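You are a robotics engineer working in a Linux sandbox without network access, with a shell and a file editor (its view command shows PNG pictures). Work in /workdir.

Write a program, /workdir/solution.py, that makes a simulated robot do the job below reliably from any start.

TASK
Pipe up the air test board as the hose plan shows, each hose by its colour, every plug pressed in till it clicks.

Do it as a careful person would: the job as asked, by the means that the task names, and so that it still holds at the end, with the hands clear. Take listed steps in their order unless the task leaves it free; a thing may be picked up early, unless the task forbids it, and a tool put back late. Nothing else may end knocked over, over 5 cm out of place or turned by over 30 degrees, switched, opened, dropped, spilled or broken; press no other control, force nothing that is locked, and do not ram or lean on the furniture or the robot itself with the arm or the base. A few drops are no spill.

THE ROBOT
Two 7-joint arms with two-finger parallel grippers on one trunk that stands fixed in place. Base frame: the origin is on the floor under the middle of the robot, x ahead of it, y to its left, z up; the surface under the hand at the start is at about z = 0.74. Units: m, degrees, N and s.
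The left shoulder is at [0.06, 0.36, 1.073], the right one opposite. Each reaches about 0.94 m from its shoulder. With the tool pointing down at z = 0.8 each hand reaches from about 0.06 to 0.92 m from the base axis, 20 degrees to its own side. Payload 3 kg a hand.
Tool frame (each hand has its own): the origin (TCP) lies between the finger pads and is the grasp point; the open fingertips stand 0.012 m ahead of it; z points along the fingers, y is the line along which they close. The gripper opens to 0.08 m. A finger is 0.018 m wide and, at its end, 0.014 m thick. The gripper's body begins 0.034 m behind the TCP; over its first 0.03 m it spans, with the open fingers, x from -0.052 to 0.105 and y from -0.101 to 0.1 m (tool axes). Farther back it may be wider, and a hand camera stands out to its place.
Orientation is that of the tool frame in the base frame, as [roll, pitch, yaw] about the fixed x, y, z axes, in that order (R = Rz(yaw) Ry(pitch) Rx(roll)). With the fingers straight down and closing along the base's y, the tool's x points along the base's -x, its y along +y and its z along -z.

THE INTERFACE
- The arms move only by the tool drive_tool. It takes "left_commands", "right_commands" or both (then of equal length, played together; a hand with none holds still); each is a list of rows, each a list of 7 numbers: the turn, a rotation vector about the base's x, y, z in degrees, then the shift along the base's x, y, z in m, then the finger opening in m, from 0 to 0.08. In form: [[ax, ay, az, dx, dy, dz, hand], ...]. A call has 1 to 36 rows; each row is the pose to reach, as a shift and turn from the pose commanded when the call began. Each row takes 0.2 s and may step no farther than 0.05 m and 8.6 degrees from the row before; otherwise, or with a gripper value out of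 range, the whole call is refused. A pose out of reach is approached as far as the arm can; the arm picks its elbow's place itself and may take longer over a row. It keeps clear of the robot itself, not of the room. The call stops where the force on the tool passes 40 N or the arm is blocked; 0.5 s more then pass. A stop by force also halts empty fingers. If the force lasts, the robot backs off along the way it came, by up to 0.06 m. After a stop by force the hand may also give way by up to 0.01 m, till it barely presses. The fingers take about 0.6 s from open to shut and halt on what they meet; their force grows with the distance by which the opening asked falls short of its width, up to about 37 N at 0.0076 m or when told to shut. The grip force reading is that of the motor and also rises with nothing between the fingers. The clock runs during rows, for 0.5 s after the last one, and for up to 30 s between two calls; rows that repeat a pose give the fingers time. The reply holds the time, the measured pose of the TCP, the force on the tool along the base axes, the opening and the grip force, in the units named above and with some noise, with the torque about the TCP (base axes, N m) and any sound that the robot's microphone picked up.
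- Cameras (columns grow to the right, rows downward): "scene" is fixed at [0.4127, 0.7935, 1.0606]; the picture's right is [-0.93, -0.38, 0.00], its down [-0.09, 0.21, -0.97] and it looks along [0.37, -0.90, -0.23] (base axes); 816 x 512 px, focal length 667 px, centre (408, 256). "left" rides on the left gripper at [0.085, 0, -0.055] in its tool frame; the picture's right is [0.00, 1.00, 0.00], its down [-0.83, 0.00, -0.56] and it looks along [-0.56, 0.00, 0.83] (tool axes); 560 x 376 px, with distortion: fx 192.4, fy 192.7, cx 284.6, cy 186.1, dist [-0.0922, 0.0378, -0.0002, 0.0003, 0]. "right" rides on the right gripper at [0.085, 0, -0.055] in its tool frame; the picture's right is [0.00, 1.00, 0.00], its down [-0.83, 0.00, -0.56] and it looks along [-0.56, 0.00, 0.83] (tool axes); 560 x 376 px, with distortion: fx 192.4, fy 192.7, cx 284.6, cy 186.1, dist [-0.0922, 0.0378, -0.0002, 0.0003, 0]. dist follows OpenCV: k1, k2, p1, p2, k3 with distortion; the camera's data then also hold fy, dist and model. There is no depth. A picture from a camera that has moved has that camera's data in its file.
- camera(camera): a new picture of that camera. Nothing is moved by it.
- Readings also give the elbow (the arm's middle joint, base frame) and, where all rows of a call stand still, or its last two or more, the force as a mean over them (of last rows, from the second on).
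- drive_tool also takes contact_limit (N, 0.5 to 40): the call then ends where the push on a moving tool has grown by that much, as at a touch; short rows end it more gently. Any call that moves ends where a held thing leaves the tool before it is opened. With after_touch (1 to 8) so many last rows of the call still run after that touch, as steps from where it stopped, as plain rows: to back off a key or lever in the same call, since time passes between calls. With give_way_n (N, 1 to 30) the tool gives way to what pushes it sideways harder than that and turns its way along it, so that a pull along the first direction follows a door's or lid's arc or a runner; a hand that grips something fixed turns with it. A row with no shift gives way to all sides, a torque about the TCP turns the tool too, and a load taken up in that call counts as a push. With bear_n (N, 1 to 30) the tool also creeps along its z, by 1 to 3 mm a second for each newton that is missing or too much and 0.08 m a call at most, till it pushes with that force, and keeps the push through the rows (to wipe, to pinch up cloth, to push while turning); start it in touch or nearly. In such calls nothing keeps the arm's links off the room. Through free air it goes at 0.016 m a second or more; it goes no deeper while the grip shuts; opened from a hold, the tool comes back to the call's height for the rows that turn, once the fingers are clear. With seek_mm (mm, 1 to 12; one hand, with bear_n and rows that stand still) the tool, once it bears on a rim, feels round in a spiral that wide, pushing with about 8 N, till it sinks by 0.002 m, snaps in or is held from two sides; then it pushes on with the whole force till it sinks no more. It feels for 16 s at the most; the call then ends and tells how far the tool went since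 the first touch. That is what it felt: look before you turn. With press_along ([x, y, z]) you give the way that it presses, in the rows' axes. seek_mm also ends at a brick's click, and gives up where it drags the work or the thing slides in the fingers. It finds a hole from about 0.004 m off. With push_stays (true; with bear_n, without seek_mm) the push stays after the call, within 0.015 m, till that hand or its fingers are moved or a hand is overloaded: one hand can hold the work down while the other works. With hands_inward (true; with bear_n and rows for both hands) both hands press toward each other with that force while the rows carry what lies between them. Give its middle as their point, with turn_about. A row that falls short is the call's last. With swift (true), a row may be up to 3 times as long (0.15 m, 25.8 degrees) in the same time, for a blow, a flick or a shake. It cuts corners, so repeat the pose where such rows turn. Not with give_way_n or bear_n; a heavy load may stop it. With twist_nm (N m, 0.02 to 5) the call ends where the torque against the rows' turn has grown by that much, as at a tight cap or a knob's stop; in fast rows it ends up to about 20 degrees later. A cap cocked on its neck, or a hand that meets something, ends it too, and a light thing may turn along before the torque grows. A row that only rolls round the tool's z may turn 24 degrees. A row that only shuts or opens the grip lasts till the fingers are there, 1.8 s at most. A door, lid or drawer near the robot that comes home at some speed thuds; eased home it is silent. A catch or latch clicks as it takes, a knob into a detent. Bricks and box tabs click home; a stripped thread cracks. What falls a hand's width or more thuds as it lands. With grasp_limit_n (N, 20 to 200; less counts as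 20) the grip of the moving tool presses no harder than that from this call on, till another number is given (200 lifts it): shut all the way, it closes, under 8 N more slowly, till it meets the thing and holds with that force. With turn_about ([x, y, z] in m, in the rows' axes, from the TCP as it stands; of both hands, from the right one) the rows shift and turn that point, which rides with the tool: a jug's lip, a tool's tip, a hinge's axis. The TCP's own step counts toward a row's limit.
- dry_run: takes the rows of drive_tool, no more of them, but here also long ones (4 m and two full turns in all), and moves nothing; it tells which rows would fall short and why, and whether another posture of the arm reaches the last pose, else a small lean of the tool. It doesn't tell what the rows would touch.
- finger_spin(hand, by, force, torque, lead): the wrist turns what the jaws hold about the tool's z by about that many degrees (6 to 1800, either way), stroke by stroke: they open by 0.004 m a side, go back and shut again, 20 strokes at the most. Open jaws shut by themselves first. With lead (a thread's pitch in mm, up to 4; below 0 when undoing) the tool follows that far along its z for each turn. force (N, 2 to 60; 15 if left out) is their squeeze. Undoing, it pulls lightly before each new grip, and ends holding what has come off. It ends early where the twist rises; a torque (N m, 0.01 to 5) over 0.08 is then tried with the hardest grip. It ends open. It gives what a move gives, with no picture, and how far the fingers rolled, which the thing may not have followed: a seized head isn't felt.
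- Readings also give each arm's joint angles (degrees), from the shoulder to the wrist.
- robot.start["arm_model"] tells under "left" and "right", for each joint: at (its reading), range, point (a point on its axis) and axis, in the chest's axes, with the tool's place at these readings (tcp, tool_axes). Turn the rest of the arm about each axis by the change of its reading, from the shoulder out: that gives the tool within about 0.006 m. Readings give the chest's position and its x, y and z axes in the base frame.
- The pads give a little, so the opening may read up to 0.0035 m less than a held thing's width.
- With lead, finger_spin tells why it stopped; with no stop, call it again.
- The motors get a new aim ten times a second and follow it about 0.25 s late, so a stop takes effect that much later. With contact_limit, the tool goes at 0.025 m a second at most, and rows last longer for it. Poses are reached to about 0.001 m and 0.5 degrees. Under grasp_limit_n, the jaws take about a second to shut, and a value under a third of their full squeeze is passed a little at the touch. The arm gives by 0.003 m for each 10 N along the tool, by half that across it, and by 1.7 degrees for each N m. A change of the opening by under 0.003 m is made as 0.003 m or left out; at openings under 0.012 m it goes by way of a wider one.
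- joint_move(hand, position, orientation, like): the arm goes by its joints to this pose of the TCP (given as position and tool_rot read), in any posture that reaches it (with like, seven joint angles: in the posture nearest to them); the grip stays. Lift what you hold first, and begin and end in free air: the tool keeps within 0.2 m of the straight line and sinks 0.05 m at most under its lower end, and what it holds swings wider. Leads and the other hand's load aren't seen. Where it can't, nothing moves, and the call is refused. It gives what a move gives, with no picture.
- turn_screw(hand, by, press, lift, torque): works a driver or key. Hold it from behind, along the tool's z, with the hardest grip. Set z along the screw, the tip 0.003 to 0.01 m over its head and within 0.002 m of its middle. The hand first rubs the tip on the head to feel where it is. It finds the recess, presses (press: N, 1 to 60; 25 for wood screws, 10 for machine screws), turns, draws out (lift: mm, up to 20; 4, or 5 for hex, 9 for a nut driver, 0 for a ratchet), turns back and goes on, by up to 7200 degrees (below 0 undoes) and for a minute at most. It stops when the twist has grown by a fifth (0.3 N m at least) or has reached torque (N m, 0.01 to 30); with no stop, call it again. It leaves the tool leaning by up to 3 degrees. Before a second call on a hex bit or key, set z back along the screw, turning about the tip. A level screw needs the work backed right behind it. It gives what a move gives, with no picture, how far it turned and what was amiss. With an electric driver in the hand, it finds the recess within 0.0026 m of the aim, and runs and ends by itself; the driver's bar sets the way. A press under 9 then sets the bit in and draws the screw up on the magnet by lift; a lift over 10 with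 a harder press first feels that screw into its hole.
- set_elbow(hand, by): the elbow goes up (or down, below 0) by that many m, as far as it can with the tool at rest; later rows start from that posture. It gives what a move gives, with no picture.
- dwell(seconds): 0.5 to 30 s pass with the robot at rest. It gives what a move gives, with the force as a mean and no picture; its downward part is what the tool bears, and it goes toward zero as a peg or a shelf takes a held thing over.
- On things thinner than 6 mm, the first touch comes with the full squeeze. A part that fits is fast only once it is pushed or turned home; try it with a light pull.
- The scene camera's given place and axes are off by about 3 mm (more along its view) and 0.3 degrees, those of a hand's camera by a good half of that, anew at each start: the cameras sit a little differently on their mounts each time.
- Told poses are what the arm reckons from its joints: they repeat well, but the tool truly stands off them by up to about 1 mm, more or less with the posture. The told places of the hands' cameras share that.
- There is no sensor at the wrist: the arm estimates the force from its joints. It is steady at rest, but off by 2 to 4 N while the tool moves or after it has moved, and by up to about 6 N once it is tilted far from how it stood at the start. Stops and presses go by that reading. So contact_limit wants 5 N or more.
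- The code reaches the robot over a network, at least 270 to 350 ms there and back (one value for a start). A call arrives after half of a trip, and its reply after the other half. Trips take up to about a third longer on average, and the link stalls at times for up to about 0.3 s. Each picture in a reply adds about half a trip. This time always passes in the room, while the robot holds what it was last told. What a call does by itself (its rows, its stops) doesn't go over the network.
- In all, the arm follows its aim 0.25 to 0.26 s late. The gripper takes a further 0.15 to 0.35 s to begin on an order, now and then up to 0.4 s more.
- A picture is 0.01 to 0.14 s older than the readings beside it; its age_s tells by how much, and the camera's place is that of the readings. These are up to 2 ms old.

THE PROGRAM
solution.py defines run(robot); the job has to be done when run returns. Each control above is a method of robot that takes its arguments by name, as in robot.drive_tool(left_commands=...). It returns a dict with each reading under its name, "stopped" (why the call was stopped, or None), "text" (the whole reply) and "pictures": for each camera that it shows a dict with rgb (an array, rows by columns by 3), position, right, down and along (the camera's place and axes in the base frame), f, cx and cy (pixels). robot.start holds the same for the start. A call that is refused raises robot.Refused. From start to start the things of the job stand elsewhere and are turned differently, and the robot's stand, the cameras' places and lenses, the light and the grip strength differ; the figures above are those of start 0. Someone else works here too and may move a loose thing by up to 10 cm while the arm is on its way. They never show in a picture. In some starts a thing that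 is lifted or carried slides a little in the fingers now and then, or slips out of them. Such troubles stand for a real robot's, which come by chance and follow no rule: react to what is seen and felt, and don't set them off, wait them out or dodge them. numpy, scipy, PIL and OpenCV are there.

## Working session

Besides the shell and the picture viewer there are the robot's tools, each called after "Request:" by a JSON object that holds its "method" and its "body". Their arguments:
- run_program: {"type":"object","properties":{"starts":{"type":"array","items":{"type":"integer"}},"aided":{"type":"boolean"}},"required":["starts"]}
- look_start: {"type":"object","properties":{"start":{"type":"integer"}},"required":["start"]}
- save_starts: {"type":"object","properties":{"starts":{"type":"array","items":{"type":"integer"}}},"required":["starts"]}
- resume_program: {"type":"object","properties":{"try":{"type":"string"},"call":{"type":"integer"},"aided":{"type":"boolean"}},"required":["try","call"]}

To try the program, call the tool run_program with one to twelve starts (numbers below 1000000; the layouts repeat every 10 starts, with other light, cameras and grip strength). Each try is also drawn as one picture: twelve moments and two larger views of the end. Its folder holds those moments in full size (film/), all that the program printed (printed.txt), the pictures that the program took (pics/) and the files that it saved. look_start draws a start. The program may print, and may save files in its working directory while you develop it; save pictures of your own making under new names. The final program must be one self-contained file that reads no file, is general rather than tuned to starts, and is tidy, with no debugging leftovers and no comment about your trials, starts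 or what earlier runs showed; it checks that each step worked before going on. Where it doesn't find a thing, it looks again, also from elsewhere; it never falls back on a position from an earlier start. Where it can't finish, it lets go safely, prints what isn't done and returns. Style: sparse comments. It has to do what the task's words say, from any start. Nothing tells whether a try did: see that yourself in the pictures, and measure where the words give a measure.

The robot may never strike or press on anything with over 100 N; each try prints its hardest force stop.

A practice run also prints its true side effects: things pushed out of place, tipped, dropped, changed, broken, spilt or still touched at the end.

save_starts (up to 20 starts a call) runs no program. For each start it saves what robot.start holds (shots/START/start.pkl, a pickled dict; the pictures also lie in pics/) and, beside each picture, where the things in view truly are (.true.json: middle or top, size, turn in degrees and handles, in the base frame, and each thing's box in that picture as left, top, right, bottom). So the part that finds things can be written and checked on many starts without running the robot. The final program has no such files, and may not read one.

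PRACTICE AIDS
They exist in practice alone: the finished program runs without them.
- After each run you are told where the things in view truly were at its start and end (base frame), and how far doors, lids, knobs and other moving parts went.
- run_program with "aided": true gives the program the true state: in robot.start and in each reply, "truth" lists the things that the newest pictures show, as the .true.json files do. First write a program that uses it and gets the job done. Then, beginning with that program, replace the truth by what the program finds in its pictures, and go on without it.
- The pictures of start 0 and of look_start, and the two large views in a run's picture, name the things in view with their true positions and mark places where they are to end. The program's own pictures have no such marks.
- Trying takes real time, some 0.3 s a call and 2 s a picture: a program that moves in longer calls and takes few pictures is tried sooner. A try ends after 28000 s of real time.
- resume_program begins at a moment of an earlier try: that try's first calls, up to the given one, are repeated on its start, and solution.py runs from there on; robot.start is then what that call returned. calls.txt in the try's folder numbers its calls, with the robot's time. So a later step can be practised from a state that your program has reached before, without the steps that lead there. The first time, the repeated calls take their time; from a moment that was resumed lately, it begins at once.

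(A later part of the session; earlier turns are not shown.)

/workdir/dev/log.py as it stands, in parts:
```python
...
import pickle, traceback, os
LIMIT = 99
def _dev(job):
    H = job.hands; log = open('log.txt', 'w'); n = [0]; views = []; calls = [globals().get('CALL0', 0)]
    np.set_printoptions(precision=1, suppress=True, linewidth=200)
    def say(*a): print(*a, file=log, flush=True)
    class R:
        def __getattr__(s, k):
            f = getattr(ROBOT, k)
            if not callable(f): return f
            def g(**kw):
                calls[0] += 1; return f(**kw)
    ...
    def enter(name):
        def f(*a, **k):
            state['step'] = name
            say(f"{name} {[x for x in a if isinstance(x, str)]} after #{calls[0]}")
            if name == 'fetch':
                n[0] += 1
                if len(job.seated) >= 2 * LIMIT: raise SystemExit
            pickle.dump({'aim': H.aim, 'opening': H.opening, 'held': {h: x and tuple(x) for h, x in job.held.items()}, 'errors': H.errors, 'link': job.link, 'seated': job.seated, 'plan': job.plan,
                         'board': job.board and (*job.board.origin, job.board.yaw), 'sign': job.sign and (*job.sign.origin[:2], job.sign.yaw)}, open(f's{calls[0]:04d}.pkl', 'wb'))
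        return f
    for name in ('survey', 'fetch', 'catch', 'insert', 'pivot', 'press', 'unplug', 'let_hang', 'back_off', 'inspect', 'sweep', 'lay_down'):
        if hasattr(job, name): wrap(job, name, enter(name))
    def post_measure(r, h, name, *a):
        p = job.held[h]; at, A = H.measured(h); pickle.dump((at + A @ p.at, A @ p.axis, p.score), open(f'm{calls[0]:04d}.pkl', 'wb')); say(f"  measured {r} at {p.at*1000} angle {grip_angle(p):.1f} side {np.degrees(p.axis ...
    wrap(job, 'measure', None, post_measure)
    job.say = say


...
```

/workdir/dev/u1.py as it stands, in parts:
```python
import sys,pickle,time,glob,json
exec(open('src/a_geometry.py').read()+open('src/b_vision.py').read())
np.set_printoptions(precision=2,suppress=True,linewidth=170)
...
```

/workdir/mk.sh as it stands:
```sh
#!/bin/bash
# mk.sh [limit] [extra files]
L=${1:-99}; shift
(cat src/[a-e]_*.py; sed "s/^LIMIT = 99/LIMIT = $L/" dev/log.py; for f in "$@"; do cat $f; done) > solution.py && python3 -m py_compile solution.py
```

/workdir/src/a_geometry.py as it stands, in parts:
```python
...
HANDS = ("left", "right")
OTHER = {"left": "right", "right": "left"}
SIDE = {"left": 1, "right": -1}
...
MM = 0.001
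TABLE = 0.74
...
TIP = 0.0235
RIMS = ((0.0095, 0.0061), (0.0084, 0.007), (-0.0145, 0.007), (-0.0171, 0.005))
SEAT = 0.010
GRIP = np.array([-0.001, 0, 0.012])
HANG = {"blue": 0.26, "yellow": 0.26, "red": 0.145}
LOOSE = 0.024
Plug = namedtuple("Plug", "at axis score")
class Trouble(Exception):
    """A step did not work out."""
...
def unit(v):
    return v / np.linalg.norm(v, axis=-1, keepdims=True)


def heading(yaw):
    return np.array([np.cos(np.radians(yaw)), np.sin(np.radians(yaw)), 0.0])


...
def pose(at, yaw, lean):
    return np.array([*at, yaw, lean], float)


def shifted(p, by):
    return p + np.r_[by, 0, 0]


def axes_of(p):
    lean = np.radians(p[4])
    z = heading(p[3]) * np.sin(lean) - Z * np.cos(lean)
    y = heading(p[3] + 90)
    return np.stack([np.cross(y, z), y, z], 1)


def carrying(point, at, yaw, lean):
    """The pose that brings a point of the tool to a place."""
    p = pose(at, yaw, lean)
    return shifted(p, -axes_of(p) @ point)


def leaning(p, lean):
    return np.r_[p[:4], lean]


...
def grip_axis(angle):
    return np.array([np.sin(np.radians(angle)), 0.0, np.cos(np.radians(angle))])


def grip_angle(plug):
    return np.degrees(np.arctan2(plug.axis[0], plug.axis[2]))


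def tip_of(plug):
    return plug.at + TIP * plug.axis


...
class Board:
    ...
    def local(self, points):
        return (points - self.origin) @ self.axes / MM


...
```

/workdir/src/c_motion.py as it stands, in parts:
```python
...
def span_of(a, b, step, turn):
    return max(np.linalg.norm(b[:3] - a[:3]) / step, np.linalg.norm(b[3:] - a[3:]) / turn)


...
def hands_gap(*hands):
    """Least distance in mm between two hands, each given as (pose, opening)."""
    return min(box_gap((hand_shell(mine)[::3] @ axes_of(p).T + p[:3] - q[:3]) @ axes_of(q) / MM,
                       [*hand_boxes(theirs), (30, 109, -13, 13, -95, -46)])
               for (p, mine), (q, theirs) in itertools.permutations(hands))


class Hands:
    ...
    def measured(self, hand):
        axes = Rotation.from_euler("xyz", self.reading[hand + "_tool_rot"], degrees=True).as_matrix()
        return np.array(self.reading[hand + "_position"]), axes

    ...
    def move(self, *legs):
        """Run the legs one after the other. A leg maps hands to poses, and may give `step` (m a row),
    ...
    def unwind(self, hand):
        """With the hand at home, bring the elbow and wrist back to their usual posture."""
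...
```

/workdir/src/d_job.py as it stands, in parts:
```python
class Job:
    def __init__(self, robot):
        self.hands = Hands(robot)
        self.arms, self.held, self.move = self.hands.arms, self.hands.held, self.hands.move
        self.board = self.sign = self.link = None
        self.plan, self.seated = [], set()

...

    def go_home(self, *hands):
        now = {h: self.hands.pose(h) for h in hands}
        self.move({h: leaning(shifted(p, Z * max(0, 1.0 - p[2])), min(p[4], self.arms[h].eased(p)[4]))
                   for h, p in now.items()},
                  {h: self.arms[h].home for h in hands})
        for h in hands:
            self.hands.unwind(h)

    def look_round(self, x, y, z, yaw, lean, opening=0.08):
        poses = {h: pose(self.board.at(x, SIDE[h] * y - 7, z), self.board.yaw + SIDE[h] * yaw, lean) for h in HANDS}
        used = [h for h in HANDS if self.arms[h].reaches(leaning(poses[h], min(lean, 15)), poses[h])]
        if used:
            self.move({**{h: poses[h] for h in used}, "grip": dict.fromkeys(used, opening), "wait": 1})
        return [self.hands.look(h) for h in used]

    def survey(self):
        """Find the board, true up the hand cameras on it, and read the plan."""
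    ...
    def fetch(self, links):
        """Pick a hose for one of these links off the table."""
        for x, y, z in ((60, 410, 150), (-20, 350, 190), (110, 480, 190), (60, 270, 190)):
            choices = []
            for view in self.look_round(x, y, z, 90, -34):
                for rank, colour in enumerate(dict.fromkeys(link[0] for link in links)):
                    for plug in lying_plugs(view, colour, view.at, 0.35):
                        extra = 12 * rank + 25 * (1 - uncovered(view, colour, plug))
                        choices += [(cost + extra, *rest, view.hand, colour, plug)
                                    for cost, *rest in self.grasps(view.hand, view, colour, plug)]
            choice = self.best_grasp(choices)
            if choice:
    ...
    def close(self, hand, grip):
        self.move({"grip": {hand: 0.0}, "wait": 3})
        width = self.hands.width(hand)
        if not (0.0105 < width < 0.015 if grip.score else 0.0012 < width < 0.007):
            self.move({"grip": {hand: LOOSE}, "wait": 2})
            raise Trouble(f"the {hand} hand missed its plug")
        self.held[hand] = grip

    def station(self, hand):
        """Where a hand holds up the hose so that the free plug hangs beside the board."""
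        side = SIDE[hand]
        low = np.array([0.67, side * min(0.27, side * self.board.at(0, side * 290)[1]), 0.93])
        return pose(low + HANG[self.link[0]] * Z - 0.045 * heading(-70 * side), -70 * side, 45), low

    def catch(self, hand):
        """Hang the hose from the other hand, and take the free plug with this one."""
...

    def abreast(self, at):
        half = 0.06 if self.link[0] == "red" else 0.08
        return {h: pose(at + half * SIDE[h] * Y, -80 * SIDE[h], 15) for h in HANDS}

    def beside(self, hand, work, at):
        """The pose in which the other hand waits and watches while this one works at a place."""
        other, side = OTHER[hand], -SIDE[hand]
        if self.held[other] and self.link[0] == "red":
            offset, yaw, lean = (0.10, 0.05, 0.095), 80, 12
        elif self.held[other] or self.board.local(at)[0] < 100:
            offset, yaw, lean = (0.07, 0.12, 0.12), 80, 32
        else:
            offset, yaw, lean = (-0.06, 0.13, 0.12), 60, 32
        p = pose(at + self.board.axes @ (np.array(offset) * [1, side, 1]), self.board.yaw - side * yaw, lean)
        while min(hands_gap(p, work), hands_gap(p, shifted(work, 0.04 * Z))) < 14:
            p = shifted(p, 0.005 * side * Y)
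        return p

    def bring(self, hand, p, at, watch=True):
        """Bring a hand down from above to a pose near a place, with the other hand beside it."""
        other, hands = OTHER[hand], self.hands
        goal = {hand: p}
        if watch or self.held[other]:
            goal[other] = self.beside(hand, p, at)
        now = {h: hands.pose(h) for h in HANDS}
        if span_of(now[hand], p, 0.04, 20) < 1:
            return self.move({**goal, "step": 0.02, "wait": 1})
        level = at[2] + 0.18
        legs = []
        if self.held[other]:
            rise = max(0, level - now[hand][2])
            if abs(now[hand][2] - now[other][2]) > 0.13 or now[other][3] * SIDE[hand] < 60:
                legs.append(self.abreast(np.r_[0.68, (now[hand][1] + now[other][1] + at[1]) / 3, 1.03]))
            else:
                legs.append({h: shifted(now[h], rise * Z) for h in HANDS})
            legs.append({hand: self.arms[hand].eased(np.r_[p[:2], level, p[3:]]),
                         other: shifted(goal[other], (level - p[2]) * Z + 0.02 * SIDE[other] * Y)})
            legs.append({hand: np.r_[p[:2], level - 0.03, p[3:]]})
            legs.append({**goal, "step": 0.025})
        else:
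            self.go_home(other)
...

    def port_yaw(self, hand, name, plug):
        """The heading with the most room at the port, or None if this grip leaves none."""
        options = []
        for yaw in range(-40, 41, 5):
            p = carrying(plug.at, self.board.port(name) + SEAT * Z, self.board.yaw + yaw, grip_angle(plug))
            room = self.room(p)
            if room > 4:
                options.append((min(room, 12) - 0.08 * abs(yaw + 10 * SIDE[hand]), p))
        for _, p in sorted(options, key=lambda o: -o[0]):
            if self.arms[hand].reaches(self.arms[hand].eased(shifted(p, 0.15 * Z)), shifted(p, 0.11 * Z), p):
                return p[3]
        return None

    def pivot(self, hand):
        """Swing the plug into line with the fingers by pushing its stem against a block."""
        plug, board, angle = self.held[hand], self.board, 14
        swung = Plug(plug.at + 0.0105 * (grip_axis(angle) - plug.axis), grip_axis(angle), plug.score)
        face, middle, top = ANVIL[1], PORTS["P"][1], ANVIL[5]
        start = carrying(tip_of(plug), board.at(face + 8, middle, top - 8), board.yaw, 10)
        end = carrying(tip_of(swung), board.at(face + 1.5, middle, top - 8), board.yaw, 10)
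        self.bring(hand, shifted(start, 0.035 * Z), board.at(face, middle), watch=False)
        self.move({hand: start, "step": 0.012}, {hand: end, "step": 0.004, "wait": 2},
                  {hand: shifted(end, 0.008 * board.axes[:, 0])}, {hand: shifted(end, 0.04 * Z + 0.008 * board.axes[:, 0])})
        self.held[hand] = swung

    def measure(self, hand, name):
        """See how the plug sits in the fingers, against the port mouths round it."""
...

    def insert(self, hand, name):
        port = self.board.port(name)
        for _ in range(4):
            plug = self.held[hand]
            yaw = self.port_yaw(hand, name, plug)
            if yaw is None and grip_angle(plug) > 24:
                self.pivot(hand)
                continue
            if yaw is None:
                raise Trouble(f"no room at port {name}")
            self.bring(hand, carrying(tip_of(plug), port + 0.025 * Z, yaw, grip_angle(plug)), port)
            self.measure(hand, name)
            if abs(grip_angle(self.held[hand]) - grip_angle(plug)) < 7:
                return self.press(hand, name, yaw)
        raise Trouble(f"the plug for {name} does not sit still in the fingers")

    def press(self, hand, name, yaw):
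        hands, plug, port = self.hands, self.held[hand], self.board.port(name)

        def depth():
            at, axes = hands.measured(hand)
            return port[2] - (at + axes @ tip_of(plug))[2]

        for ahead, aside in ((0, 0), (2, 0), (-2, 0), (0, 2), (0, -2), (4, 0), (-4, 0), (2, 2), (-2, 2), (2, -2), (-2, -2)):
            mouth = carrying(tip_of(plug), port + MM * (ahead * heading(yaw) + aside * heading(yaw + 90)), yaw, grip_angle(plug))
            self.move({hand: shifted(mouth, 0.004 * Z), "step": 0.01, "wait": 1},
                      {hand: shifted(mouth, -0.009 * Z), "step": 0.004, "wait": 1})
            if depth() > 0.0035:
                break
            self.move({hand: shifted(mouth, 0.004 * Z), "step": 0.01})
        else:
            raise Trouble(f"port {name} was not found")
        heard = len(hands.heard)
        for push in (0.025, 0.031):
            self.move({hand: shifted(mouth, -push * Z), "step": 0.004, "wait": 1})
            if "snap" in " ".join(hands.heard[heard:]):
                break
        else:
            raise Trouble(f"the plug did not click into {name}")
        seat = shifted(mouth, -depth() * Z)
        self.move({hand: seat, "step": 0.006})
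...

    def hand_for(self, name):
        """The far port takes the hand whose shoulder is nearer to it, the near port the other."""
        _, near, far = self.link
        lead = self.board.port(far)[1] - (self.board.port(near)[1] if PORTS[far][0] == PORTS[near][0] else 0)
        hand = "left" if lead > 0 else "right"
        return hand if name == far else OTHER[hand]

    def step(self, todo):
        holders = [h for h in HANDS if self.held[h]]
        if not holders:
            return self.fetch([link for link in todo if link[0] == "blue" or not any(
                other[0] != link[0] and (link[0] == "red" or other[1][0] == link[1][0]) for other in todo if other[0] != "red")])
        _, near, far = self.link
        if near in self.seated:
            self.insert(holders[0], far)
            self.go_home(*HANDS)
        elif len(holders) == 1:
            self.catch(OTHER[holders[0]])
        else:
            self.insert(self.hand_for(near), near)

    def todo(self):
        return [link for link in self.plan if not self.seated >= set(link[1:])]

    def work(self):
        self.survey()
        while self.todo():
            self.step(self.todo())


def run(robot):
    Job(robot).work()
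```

```bash
cd /workdir && python3 - <<'E'
s=open('src/d_job.py').read()
def cut(a,b,new):
    global s
    i=s.index(a); j=s.index(b) if b else len(s); s=s[:i]+new+s[j:]
s=s.replace('''        self.board = self.sign = self.link = None
''','''        self.board = self.sign = self.link = self.unlatched = None
''')
cut('    def go_home','    def look_round','''    def go_home(self, *hands):
        now = {h: self.hands.pose(h) for h in hands}
        now = {h: p for h, p in now.items() if span_of(p, self.arms[h].home, 0.005, 2) > 1}
        if now:
            self.move({h: leaning(shifted(p, Z * max(0, 1.0 - p[2])), min(p[4], self.arms[h].eased(p)[4]))
                       for h, p in now.items()},
                      {h: self.arms[h].home for h in now})
        for h in now:
            self.hands.unwind(h)

''')
s=s.replace('''        """Pick a hose for one of these links off the table."""
''','''        """Pick a hose for one of these links off the table."""
        self.link = links[0]
''')
s=s.replace('''        return pose(low + HANG[self.link[0]] * Z - 0.045 * heading(-70 * side), -70 * side, 45), low
''','''        lean = min(45, grip_angle(self.held[hand]))
        return pose(low + HANG[self.link[0]] * Z - 0.045 * heading(-70 * side), -70 * side, lean), low
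''')
cut('    def abreast','    def port_yaw','''    def abreast(self, at):
        half = 0.06 if self.link[0] == "red" else 0.08
        return {h: pose(at + half * SIDE[h] * Y, -80 * SIDE[h], 15) for h in HANDS}

    def let_go(self, hand):
        """Let this hand's end of the hose hang from the other hand."""
        high, _ = self.station(OTHER[hand])
        now = [self.hands.pose(h) for h in HANDS]
        apart = self.abreast(np.r_[0.68, (now[0][1] + now[1][1]) / 2, 1.03])
        if abs(now[0][2] - now[1][2]) < 0.13:
            self.move(apart, {OTHER[hand]: leaning(high, 15),
                              hand: apart[hand] + np.r_[high[:3] - apart[OTHER[hand]][:3] - 0.03 * Z, 0, 0]})
        self.held[hand] = None
        p = self.hands.pose(hand)
        self.move({"grip": {hand: 0.05}, "wait": 4}, {hand: shifted(p, -0.1 * heading(p[3]))}, {OTHER[hand]: high})

    def beside(self, hand, work, at):
        """The pose in which the other hand waits and watches while this one works at a place."""
        other, side = OTHER[hand], -SIDE[hand]
        if self.held[other] and self.link[0] == "red":
            offset, yaw, lean = (0.10, 0.05, 0.095), 80, 12
        elif self.held[other] or self.board.local(at)[0] < 100:
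            offset, yaw, lean = (0.07, 0.12, 0.12), 80, 32
        else:
            offset, yaw, lean = (-0.06, 0.13, 0.12), 60, 32
        p = pose(at + self.board.axes @ (np.array(offset) * [1, side, 1]), self.board.yaw - side * yaw, lean)
        opening = 0.013 if self.held[other] else 0.08
        while min(hands_gap((p, opening), (shifted(work, up * Z), LOOSE)) for up in (0, 0.025)) < 12:
            p = shifted(p, 0.005 * side * Y)
        return p

    def bring(self, hand, p, at):
        """Bring a hand from above to a pose near a place; the other hand goes along or goes home."""
        other, arm = OTHER[hand], self.arms[hand]
        now = {h: self.hands.pose(h) for h in HANDS}
        goal = {hand: p, other: self.beside(hand, p, at)} if self.held[other] else {hand: p}
        if span_of(now[hand], p, 0.012, 8) < 1:
            return self.move({**goal, "step": 0.02, "wait": 1})
        level = at[2] + (0.1 if self.seated & set(self.link) else 0.15)
        over = np.r_[p[:2], max(level, p[2]), p[3:]]
        if not self.held[other]:
            self.go_home(other)
            start = np.r_[now[hand][:2], max(level, now[hand][2]), now[hand][3:]]
            legs = [{hand: start}, {hand: arm.eased(start)}, {hand: arm.eased(over), "step": 0.03}]
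        else:
            if span_of(now[hand], p, 0.25, 45) < 1 and now[other][2] < 1.05:
                legs = [{h: shifted(now[h], max(0, level - now[hand][2]) * Z) for h in HANDS}]
            else:
                legs = [self.abreast(np.r_[0.68, (now[hand][1] + now[other][1] + at[1]) / 3, 1.03])]
            legs.append({hand: arm.eased(over), other: shifted(goal[other], (over[2] - p[2]) * Z + 0.015 * SIDE[other] * Y)})
        self.move(*legs, {hand: over}, {**goal, "step": 0.025, "wait": 1})

    def watch(self, hand, at):
        """Bring the free hand's camera to where it sees this hand's plug from the side."""
        other = OTHER[hand]
        p = self.beside(hand, self.hands.pose(hand), at)
        if not self.held[other] and span_of(self.hands.pose(other), p, 0.03, 10) > 1:
            with contextlib.suppress(OutOfReach):
                self.move({other: leaning(shifted(p, 0.06 * Z + 0.07 * SIDE[other] * Y), 15), "grip": {other: 0.08}},
                          {other: p, "wait": 1})

''')
s=s.replace("board.at(face, middle), watch=False)","board.at(face, middle))")
cut('    def insert','    def hand_for','''    def insert(self, hand, name):
        port = self.board.port(name)
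        for _ in range(4):
            plug = self.held[hand]
            yaw = self.port_yaw(hand, name, plug)
            if yaw is None and grip_angle(plug) > 24:
                self.pivot(hand)
                continue
            if yaw is None:
                break
            self.bring(hand, carrying(tip_of(plug), port + 0.025 * Z, yaw, grip_angle(plug)), port)
            self.watch(hand, port)
            self.measure(hand, name)
            if abs(grip_angle(self.held[hand]) - grip_angle(plug)) < 7:
                self.enter(hand, name, yaw)
                return self.press(hand, name)
        self.held[hand] = self.held[hand]._replace(score=0)
        raise Trouble(f"this grip does not suit port {name}")

    def depth(self, hand, name):
        at, axes = self.hands.measured(hand)
        return (self.board.port(name) - at - axes @ tip_of(self.held[hand]))[2]

    def enter(self, hand, name, yaw):
        """Feel for the mouth with the plug's tip."""
        plug, port = self.held[hand], self.board.port(name)
        for ahead, aside in ((0, 0), (2, 0), (-2, 0), (0, 2), (0, -2), (4, 0), (-4, 0), (2, 2), (-2, 2), (2, -2), (-2, -2)):
            mouth = carrying(tip_of(plug), port + MM * (ahead * heading(yaw) + aside * heading(yaw + 90)), yaw, grip_angle(plug))
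            self.move({hand: shifted(mouth, 0.004 * Z), "step": 0.01, "wait": 1},
                      {hand: shifted(mouth, -0.009 * Z), "step": 0.004, "wait": 1})
            if self.depth(hand, name) > 0.0035:
                return
            self.move({hand: shifted(mouth, 0.004 * Z), "step": 0.01})
        raise Trouble(f"the mouth of port {name} was not found")

    def push(self, hand, start, reach, slant):
        """Push straight down, and tell whether it clicked. The arm yields outward, so it aims inward."""
        outward = unit((start[:3] - self.arms[hand].points[0]) * [1, 1, 0])
        clicks = self.hands.heard["snap"]
        self.move({hand: shifted(start, -reach * (Z + slant * outward)), "step": 0.004, "wait": 2})
        return self.hands.heard["snap"] > clicks

    def press(self, hand, name):
        """Press an entered plug home by its barrel, or else with the fingertips on its shoulder."""
        hands, port = self.hands, self.board.port(name)
        start = np.r_[hands.measured(hand)[0][:2], hands.pose(hand)[2:]]
        clicked = self.push(hand, start, 0.0155, 0.2)
        eased = np.r_[start[:2], hands.measured(hand)[0][2], start[3:]]
        self.seated.add(name)
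        self.held[hand], self.unlatched = None, None if clicked else name
        self.move({hand: eased, "step": 0.006}, {"grip": {hand: LOOSE}, "wait": 4})
        if not clicked:
            eased = carrying(FINGERTIP, port + (TIP - RIMS[-1][0] - 0.006) * Z, *start[3:])
            self.move({hand: eased, "step": 0.008, "wait": 1}, {"grip": {hand: 0.0}, "wait": 4})
            tries = (0.014, 0.2), (0.018, 0.2), (0.02, 0.1), (0.02, 0.3), (0.023, 0.2)
            if any(self.push(hand, eased, reach, slant) for reach, slant in tries):
                self.unlatched = None
            self.move({hand: eased, "step": 0.008}, {"grip": {hand: LOOSE}, "wait": 4})
        back = -axes_of(eased)[:, 2]
        self.move({hand: shifted(eased, 0.04 * back), "step": 0.015},
                  {hand: shifted(eased, 0.12 * back + 0.02 * Z), "step": 0.025})
        if self.unlatched:
            raise Trouble(f"the plug did not click into {name}")

    def unplug(self, name):
        """Take a plug out again, to get hold of its hose."""
        hand, port = self.hand_for(name), self.board.port(name)
        hand = OTHER[hand] if self.held[hand] else hand
        self.seated.remove(name)
        ways = [(self.port_yaw(hand, name, Plug(GRIP, grip_axis(angle), 1)), angle) for angle in (47, 30, 14)]
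        self.seated.add(name)
        yaw, angle = next(((yaw, angle) for yaw, angle in ways if yaw is not None), (self.board.yaw, 14))
        p = carrying(GRIP, port + (SEAT + 0.002) * Z, yaw, angle)
        self.move({"grip": {hand: LOOSE}})
        self.bring(hand, shifted(p, -0.045 * axes_of(p)[:, 2]), port)
        self.move({hand: p, "step": 0.01, "wait": 1})
        try:
            self.close(hand, Plug(GRIP + 0.002 * grip_axis(angle), grip_axis(angle), 1))
        finally:
            self.seated.remove(name)
            self.unlatched = None
        self.move({hand: shifted(p, 0.03 * Z), "step": 0.004}, {hand: shifted(p, 0.05 * Z)})

    def lay_down(self):
        """Put the held hose out of the hands."""
        holders = [h for h in HANDS if self.held[h]]
        if len(holders) == 2:
            self.let_go(holders.pop())
        for hand in holders:
            p = self.hands.pose(hand)
            if self.seated & set(self.link):
                self.move({hand: np.r_[p[:2], self.board.origin[2] + 0.08, p[3:]]})
            else:
                high, low = self.station(hand)
                p = pose((0.66, low[1] + 0.15 * SIDE[hand], TABLE + 0.04), 0, 0)
                self.move({hand: leaning(high, 10)}, {hand: np.r_[0.8, p[1], high[2], 0, 0]}, {hand: p, "step": 0.025})
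            self.held[hand] = None
            self.move({"grip": {hand: 0.05}, "wait": 4})

    def back_off(self):
        """Lift the hands clear of the work."""
        now = {h: self.hands.pose(h) for h in HANDS}
        rise = max(0, self.board.origin[2] + 0.08 - min(p[2] for p in now.values()))
        self.move({"grip": {h: max(LOOSE, self.hands.opening[h]) for h in HANDS if not self.held[h]}, "wait": 3},
                  {**{h: shifted(p, rise * Z) for h, p in now.items()}, "step": 0.015})
        if not all(self.held.values()):
            self.go_home(*[h for h in HANDS if not self.held[h]])

''')
cut('    def step',None,'''    def step(self, todo):
        holders = [h for h in HANDS if self.held[h]]
        rough = [h for h in holders if not self.held[h].score]
        if not holders:
            self.link = next((link for link in todo if self.seated & set(link)), None)
        if not self.link:
            return self.fetch([link for link in todo if link[0] == "blue" or not any(
                other[0] != link[0] and (link[0] == "red" or other[1][0] == link[1][0]) for other in todo if other[0] != "red")])
        placed = [name for name in self.link[1:] if name in self.seated]
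        if self.unlatched or placed and (rough or not holders):
            self.unplug(self.unlatched or placed[0])
        elif placed:
            self.insert(holders[0], next(name for name in self.link[1:] if name not in placed))
            self.go_home(*HANDS)
        elif len(holders) == 1:
            self.catch(OTHER[holders[0]])
        elif rough:
            self.let_go(rough[0])
        else:
            self.insert(self.hand_for(self.link[1]), self.link[1])

    def todo(self):
        return [link for link in self.plan if self.unlatched in link or not self.seated >= set(link[1:])]

    def work(self):
        self.survey()
        troubles = Counter()
        while todo := [link for link in self.todo() if troubles[link] < 9]:
            try:
                self.step(todo)
            except Trouble as trouble:
                print(f"{trouble}; trying again")
                troubles[self.link] += 1
                with contextlib.suppress(Trouble):
                    self.back_off()
                    if troubles[self.link] % 3 == 0:
                        self.lay_down()
                        self.back_off()


def run(robot):
    Job(robot).work()
''')
open('src/d_job.py','w').write(s)
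s=open('src/a_geometry.py').read()
s=s.replace("HANG = {","FINGERTIP = np.array([0.009, 0, 0.012])\nHANG = {")
open('src/a_geometry.py','w').write(s)
s=open('dev/log.py').read()
s=s.replace("LIMIT = 99\n","""LIMIT = 99
TROUBLES = 6
def NEED(a, b): return 1000 * (np.linalg.norm(a[0] - 0.0435 * a[1] - b[0] + 0.0435 * b[1]) + 0.046)
""")
s=s.replace("'press', 'unplug', 'let_hang',","'enter', 'press', 'unplug', 'let_go',")
s=s.replace("""            if name == 'fetch':
""","""            if name == 'back_off':
                import sys; say('TROUBLE', sys.exc_info()[1]); n[1] += 1
            if name == 'fetch':
""").replace("n = [0];","n = [0, 0];")
s=s.replace("'plan': job.plan,\n","'plan': job.plan, 'extra': {k: getattr(job, k) for k in ('unlatched',)},\n")
s=s.replace("""open(f's{calls[0]:04d}.pkl', 'wb'))
""","""open(f's{calls[0]:04d}.pkl', 'wb'))
            if n[1] > TROUBLES: raise SystemExit
            if name == 'fetch' and job.seated: cv2.imwrite(f'scene{calls[0]+1:04d}.jpg', H.robot.camera(camera='scene')['pictures']['scene']['rgb'][..., ::-1])
""")
open('dev/log.py','w').write(s)
E
./mk.sh 99
```

```text
(no output)
```

Request:
{"method": "run_program", "body": {"starts": [0,2,4], "aided": false}}

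```text
start 0: the program ran to its end; ended at 220 s after 103 calls; force stops 0; side effects: ab blue1 a is still touched; picture: runs/019_start0/film.png
truly, at the start (base frame, m): blue air hose middle [0.643, 0.302, 0.743]; blue hose plug middle [0.678, 0.207, 0.747], turned 31.0 degrees; blue hose plug middle [0.71, 0.226, 0.747], turned -150.0 degrees; blue air hose middle [0.732, -0.446, 0.743]; blue hose plug middle [0.703, -0.349, 0.747], turned 6.0 degrees; blue hose plug middle [0.741, -0.345, 0.747], turned -175.0 degrees; blue air hose middle [0.807, -0.415, 0.743]; blue hose plug middle [0.783, -0.317, 0.747], turned 3.0 degrees; blue hose plug middle [0.821, -0.315, 0.747], turned -178.0 degrees; yellow air hose middle [0.643, -0.453, 0.743]; yellow hose plug middle [0.613, -0.356, 0.747], turned -179.0 degrees; yellow hose plug middle [0.651, -0.352, 0.747], turned -176.0 degrees; yellow air hose middle [0.769, 0.268, 0.743]; yellow hose plug middle [0.765, 0.167, 0.747], turned 10.0 degrees; yellow hose plug middle [0.803, 0.172, 0.747], turned -173.0 degrees; yellow air hose middle [0.877, 0.311, 0.743]
truly, at the end (base frame, m): blue air hose middle [0.797, -0.104, 0.888]; blue hose plug middle [0.811, -0.154, 0.866], turned -89.0 degrees; blue hose plug middle [0.706, -0.11, 0.808], turned 178.0 degrees; blue air hose middle [0.798, -0.009, 0.829]; blue hose plug middle [0.706, -0.054, 0.808], turned 7.0 degrees; blue hose plug middle [0.812, 0.086, 0.808], turned -80.0 degrees; blue air hose middle [0.807, -0.415, 0.743]; blue hose plug middle [0.783, -0.317, 0.747], turned 3.0 degrees; blue hose plug middle [0.821, -0.315, 0.747], turned -178.0 degrees; yellow air hose middle [0.643, -0.453, 0.743]; yellow hose plug middle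 [0.613, -0.356, 0.747], turned -179.0 degrees; yellow hose plug middle [0.651, -0.352, 0.747], turned -176.0 degrees; yellow air hose middle [0.771, 0.268, 0.743]; yellow hose plug middle [0.765, 0.167, 0.747], turned 9.0 degrees; yellow hose plug middle [0.803, 0.172, 0.747], turned -175.0 degrees; yellow air hose middle [0.877, 0.311, 0.743]
the left hand fell short; trying again
the left hand fell short; trying again
the left hand fell short; trying again
the left hand fell short; trying again
the left hand fell short; trying again
the left hand fell short; trying again
the left hand fell short; trying again
limit

start 2: the program ran to its end; ended at 750 s after 315 calls; force stops 5, the hardest at 53 N; side effects: ab yellow6 a is still touched; picture: runs/019_start2/film.png
truly, at the start (base frame, m): blue air hose middle [0.685, 0.319, 0.743]; blue hose plug middle [0.666, 0.219, 0.747], turned 0.0 degrees; blue hose plug middle [0.704, 0.219, 0.747], turned 179.0 degrees; blue air hose middle [0.723, -0.425, 0.743]; blue hose plug middle [0.702, -0.325, 0.747], turned 1.0 degrees; blue hose plug middle [0.74, -0.325, 0.747], turned -180.0 degrees; blue air hose middle [0.859, -0.424, 0.743]; blue hose plug middle [0.853, -0.322, 0.747], turned -7.0 degrees; blue hose plug middle [0.89, -0.327, 0.747], turned 172.0 degrees; yellow air hose middle [0.636, -0.396, 0.743]; yellow hose plug middle [0.616, -0.296, 0.747], turned 175.0 degrees; yellow hose plug middle [0.654, -0.296, 0.747], turned 178.0 degrees; yellow air hose middle [0.777, 0.27, 0.743]; yellow hose plug middle [0.746, 0.174, 0.747], turned -6.0 degrees; yellow hose plug middle [0.783, 0.168, 0.747], turned 171.0 degrees; yellow air hose middle [0.854, 0.281, 0.743]
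truly, at the end (base frame, m): blue air hose middle [0.801, -0.106, 0.833]; blue hose plug middle [0.812, -0.154, 0.808], turned -87.0 degrees; blue hose plug middle [0.706, -0.11, 0.808], turned 178.0 degrees; blue air hose middle [0.795, -0.007, 0.823]; blue hose plug middle [0.706, -0.054, 0.808], turned 5.0 degrees; blue hose plug middle [0.812, 0.086, 0.808], turned -74.0 degrees; blue air hose middle [0.796, -0.116, 0.826]; blue hose plug middle [0.812, -0.034, 0.808], turned -6.0 degrees; blue hose plug middle [0.706, -0.166, 0.808], turned -66.0 degrees; yellow air hose middle [0.807, -0.095, 0.83]; yellow hose plug middle [0.722, -0.078, 0.793], turned 116.0 degrees; yellow hose plug middle [0.812, -0.196, 0.809], turned 16.0 degrees; yellow air hose middle [0.764, -0.025, 0.831]; yellow hose plug middle [0.812, 0.044, 0.808], turned -135.0 degrees; yellow hose plug middle [0.663, -0.054, 0.81], turned -126.0 degrees; yellow air hose middle [0.686, -0.122, 0.938]
stopped in row 17 (right hand): the force on the tool passed its limit at 45 N (the readings are from after the stop); the commanded pose is now the measured one; trying again
stopped in row 5 (right hand): the force on the tool passed its limit at 53 N (the readings are from after the stop); the commanded pose is now the measured one; trying again
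the plug did not click into SLIDE BACK; trying again
stopped in row 1 (right hand): the force on the tool passed its limit at 40 N (the readings are from after the stop); the commanded pose is now the measured one; trying again
stopped in row 8 (right hand): the force on the tool passed its limit at 40 N (the readings are from after the stop); the commanded pose is now the measured one; trying again
stopped in row 4 (right hand): the force on the tool passed its limit at 40 N (the readings are from after the stop); the commanded pose is now the measured one; trying again
limit

start 4: the program ran to its end; ended at 758 s after 317 calls; force stops 1, the hardest at 43 N; side effects: none; picture: runs/019_start4/film.png
truly, at the start (base frame, m): blue air hose middle [0.702, 0.344, 0.743]; blue hose plug middle [0.656, 0.254, 0.747], turned -16.0 degrees; blue hose plug middle [0.692, 0.243, 0.747], turned 163.0 degrees; blue air hose middle [0.735, -0.393, 0.743]; blue hose plug middle [0.7, -0.297, 0.747], turned 10.0 degrees; blue hose plug middle [0.738, -0.291, 0.747], turned -172.0 degrees; blue air hose middle [0.836, -0.328, 0.743]; blue hose plug middle [0.872, -0.233, 0.747], turned -31.0 degrees; blue hose plug middle [0.905, -0.253, 0.747], turned 148.0 degrees; yellow air hose middle [0.663, -0.385, 0.743]; yellow hose plug middle [0.622, -0.293, 0.747], turned -172.0 degrees; yellow hose plug middle [0.659, -0.284, 0.747], turned -170.0 degrees; yellow air hose middle [0.787, 0.352, 0.743]; yellow hose plug middle [0.752, 0.257, 0.747], turned -7.0 degrees; yellow hose plug middle [0.79, 0.25, 0.747], turned 169.0 degrees; yellow air hose middle [0.88, 0.319, 0.743]
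truly, at the end (base frame, m): blue air hose middle [0.799, -0.055, 0.832]; blue hose plug middle [0.812, -0.104, 0.808], turned -89.0 degrees; blue hose plug middle [0.706, -0.06, 0.808], turned -179.0 degrees; blue air hose middle [0.794, 0.041, 0.822]; blue hose plug middle [0.705, -0.004, 0.808], turned 12.0 degrees; blue hose plug middle [0.812, 0.136, 0.808], turned -82.0 degrees; blue air hose middle [0.804, -0.067, 0.843]; blue hose plug middle [0.706, -0.116, 0.808], turned 14.0 degrees; blue hose plug middle [0.812, 0.016, 0.808], turned -73.0 degrees; yellow air hose middle [0.766, 0.065, 0.83]; yellow hose plug middle [0.853, 0.057, 0.762], turned -85.0 degrees; yellow hose plug middle [0.664, -0.004, 0.808], turned 14.0 degrees; yellow air hose middle [0.772, -0.071, 0.845]; yellow hose plug middle [0.664, -0.06, 0.808], turned 174.0 degrees; yellow hose plug middle [0.812, -0.146, 0.808], turned -126.0 degrees; yellow air hose middle [0.77, -0.086, 0.849]
stopped in row 7 (left hand): the force on the tool passed its limit at 43 N (the readings are from after the stop); the commanded pose is now the measured one; trying again
```

```bash
cd /workdir; grep -n -m2 -B8 "TROUBLE" runs/019_start0/log.txt | cut -c1-420; echo; grep -v "look" runs/019_start4/log.txt | grep -E "^(insert|press|pivot|unplug|enter|TROUBLE|fetch)|measured|heard" | sed -E 's/ l \[.*heard/ heard/; s/ r \[.*heard/ heard/' | cut -c1-150
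```

```text
98-  #80 t184 gap143 room2 need178 r [706.9  11.3 857.8] y0 l10 F[0 1 0] w12.8 q[35 -6 85 -2 41 33] 
99-  #81 t188 gap132 room48 need191 r [ 801.9 -156.2  859.7] y10 l14 F[0 0 0] w12.8 q[17 -2 83  0 36  6] 
100-  #82 t192 gap20 room63 need167 l [751.4 -24.1 917.1] y-60 l32 F[1 1 1] w79.7 q[ 10  22  88   9  24 -45] 
101-  #83 look left
102-  #84 look right
103-  measured True at [-5.8  0.4 15.3] angle 4.6 side 0.2 tip [-3.9  0.5 38.8] score 0.88
104-  #85 t194 gap15 room91 need161 l [751.1 -24.5 951.5] y-60 l29 F[2 1 1] w79.7 q[ 12  20  86   7  30 -41]  left hand out of reach, approached as far as the arm can: row 2 (row 2: the arm would meet the other arm; short by 0.021 m and 1.0 degrees)
105-back_off [] after #85
106:TROUBLE the left hand fell short
107-  #86 t196 gap14 room57 need168 l [751.2 -24.8 969.7] y-60 l29 F[2 0 0] w79.7 q[ 12  20  86   7  31 -41] r [ 801.4 -156.1  878.1] y10 l14 F[ 0 -1 -2] w12.8 q[17 -2 83  0 37  6] 
108-  #87 t198 gap30 room146 need168 l [751.2 -24.9 969.7] y-60 l29 F[2 0 0] w79.7 q[ 12  20  86   7  31 -41]  left hand out of reach, approached as far as the arm can: row 1 (row 1: the arm would meet the other arm; short by 0.03 m and 3.0 degrees)
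109-insert ['right', 'PUSHER OUT'] after #87
110-  #88 t199 gap29 room146 need168 l [751.2 -24.9 969.8] y-60 l29 F[2 0 0] w79.7 q[ 12  20  86   7  31 -41]  left hand out of reach, approached as far as the arm can: row 1 (row 1: the arm would meet the other arm; short by 0.03 m and 3.0 degrees)
111-back_off [] after #88
112:TROUBLE the left hand fell short

fetch [] after #10
insert ['right', '1 A'] after #28
  measured True at [-1.1  0.4 12.3] angle 48.7 side -2.2 tip [16.6 -0.5 27.8] score 0.78
enter ['right', '1 A'] after #31
press ['right', '1 A'] after #32
  #36 t75 gap48 room-2 need206 heard: snap
insert ['left', 'GATE OUT'] after #38
  measured True at [-2.5  1.2 13.9] angle 45.0 side 1.0 tip [14.1  1.6 30.5] score 0.81
enter ['left', 'GATE OUT'] after #44
press ['left', 'GATE OUT'] after #45
  #46 t99 gap25 room1 need221 heard: snap
fetch [] after #50
insert ['left', '2 A'] after #69
  measured True at [-0.6  0.9 14.6] angle 38.7 side 0.3 tip [14.1  1.  33. ] score 0.62
enter ['left', '2 A'] after #72
press ['left', '2 A'] after #73
  #74 t162 gap46 room4 need215 heard: snap
insert ['right', 'PUSHER OUT'] after #76
pivot ['right'] after #76
  measured True at [-4.7  0.2 17. ] angle 9.0 side 0.3 tip [-1.   0.4 40.2] score 0.89
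enter ['right', 'PUSHER OUT'] after #84
press ['right', 'PUSHER OUT'] after #85
  #92 t207 gap30 room-2 need0 heard: snap
fetch [] after #96
insert ['right', '3 A'] after #116
  measured True at [-0.9  0.6 11.4] angle 47.0 side -1.3 tip [16.3  0.1 27.4] score 0.88
enter ['right', '3 A'] after #119
press ['right', '3 A'] after #120
  #121 t276 gap68 room0 need214 heard: snap
insert ['left', 'SLIDE OUT'] after #123
pivot ['left'] after #123
  measured True at [-7.7  1.4 17.3] angle 11.6 side -0.3 tip [-3.   1.3 40.3] score 0.66
enter ['left', 'SLIDE OUT'] after #131
press ['left', 'SLIDE OUT'] after #132
  #137 t318 gap26 room-2 need0 heard: snap
fetch [] after #140
insert ['right', '1 B'] after #159
  measured True at [-0.1  0.4 12.1] angle 50.8 side 0.2 tip [18.2  0.5 26.9] score 0.69
enter ['right', '1 B'] after #162
press ['right', '1 B'] after #163
  #164 t380 gap73 room1 need215 heard: snap
insert ['left', 'GATE BACK'] after #166
pivot ['left'] after #166
  measured True at [-7.4  0.4 17.6] angle 11.8 side 0.6 tip [-2.6  0.6 40.6] score 0.92
enter ['left', 'GATE BACK'] after #174
press ['left', 'GATE BACK'] after #175
  #183 t428 gap34 room-5 need0 heard: snap
  #184 t430 gap29 room-4 need0 heard: pop
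  #185 t434 gap29 room10 need0 l [799.2  92.7 901.1] y40 l11 F[  0   2 -11] w23.6 q[ 16  10  61 -20  63  70] stopped in row 7 (left hand): the force o
TROUBLE stopped in row 7 (left hand): the force on the tool passed its limit at 43 N (the readings are from after the stop); the commanded pose is now
fetch [] after #189
insert ['left', '2 B'] after #209
  measured True at [-0.5  1.2 13.6] angle 43.3 side -0.3 tip [15.6  1.1 30.7] score 0.64
enter ['left', '2 B'] after #212
press ['left', '2 B'] after #213
  #214 t499 gap54 room3 need215 heard: snap
insert ['right', 'PUSHER BACK'] after #216
  measured True at [-2.   0.4 12.4] angle 52.9 side -0.1 tip [16.7  0.3 26.6] score 0.83
enter ['right', 'PUSHER BACK'] after #222
press ['right', 'PUSHER BACK'] after #223
  #229 t538 gap22 room-1 need0 heard: snap
fetch [] after #233
insert ['left', '3 B'] after #253
  measured True at [ 2.1  0.2 18.8] angle 45.2 side -1.1 tip [18.8 -0.3 35.3] score 0.62
enter ['left', '3 B'] after #256
press ['left', '3 B'] after #257
  #258 t605 gap55 room8 need215 heard: snap
insert ['right', 'SLIDE BACK'] after #260
pivot ['right'] after #260
  measured True at [-6.7  0.4 15.7] angle 10.9 side 0.6 tip [-2.2  0.6 38.8] score 0.75
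enter ['right', 'SLIDE BACK'] after #268
press ['right', 'SLIDE BACK'] after #269
  #274 t649 gap31 room-3 need0 heard: snap
fetch [] after #279
insert ['right', 'P'] after #298
  measured True at [-4.4  1.1 15.5] angle 45.9 side 2.9 tip [12.4  2.3 31.8] score 0.76
enter ['right', 'P'] after #301
press ['right', 'P'] after #302
  #303 t716 gap50 room1 need204 heard: snap
insert ['left', 'AIR'] after #305
  measured True at [-0.3  0.8 13.7] angle 45.4 side 0.1 tip [16.4  0.8 30.2] score 0.92
enter ['left', 'AIR'] after #311
press ['left', 'AIR'] after #312
  #313 t744 gap65 room2 need118 heard: snap
```

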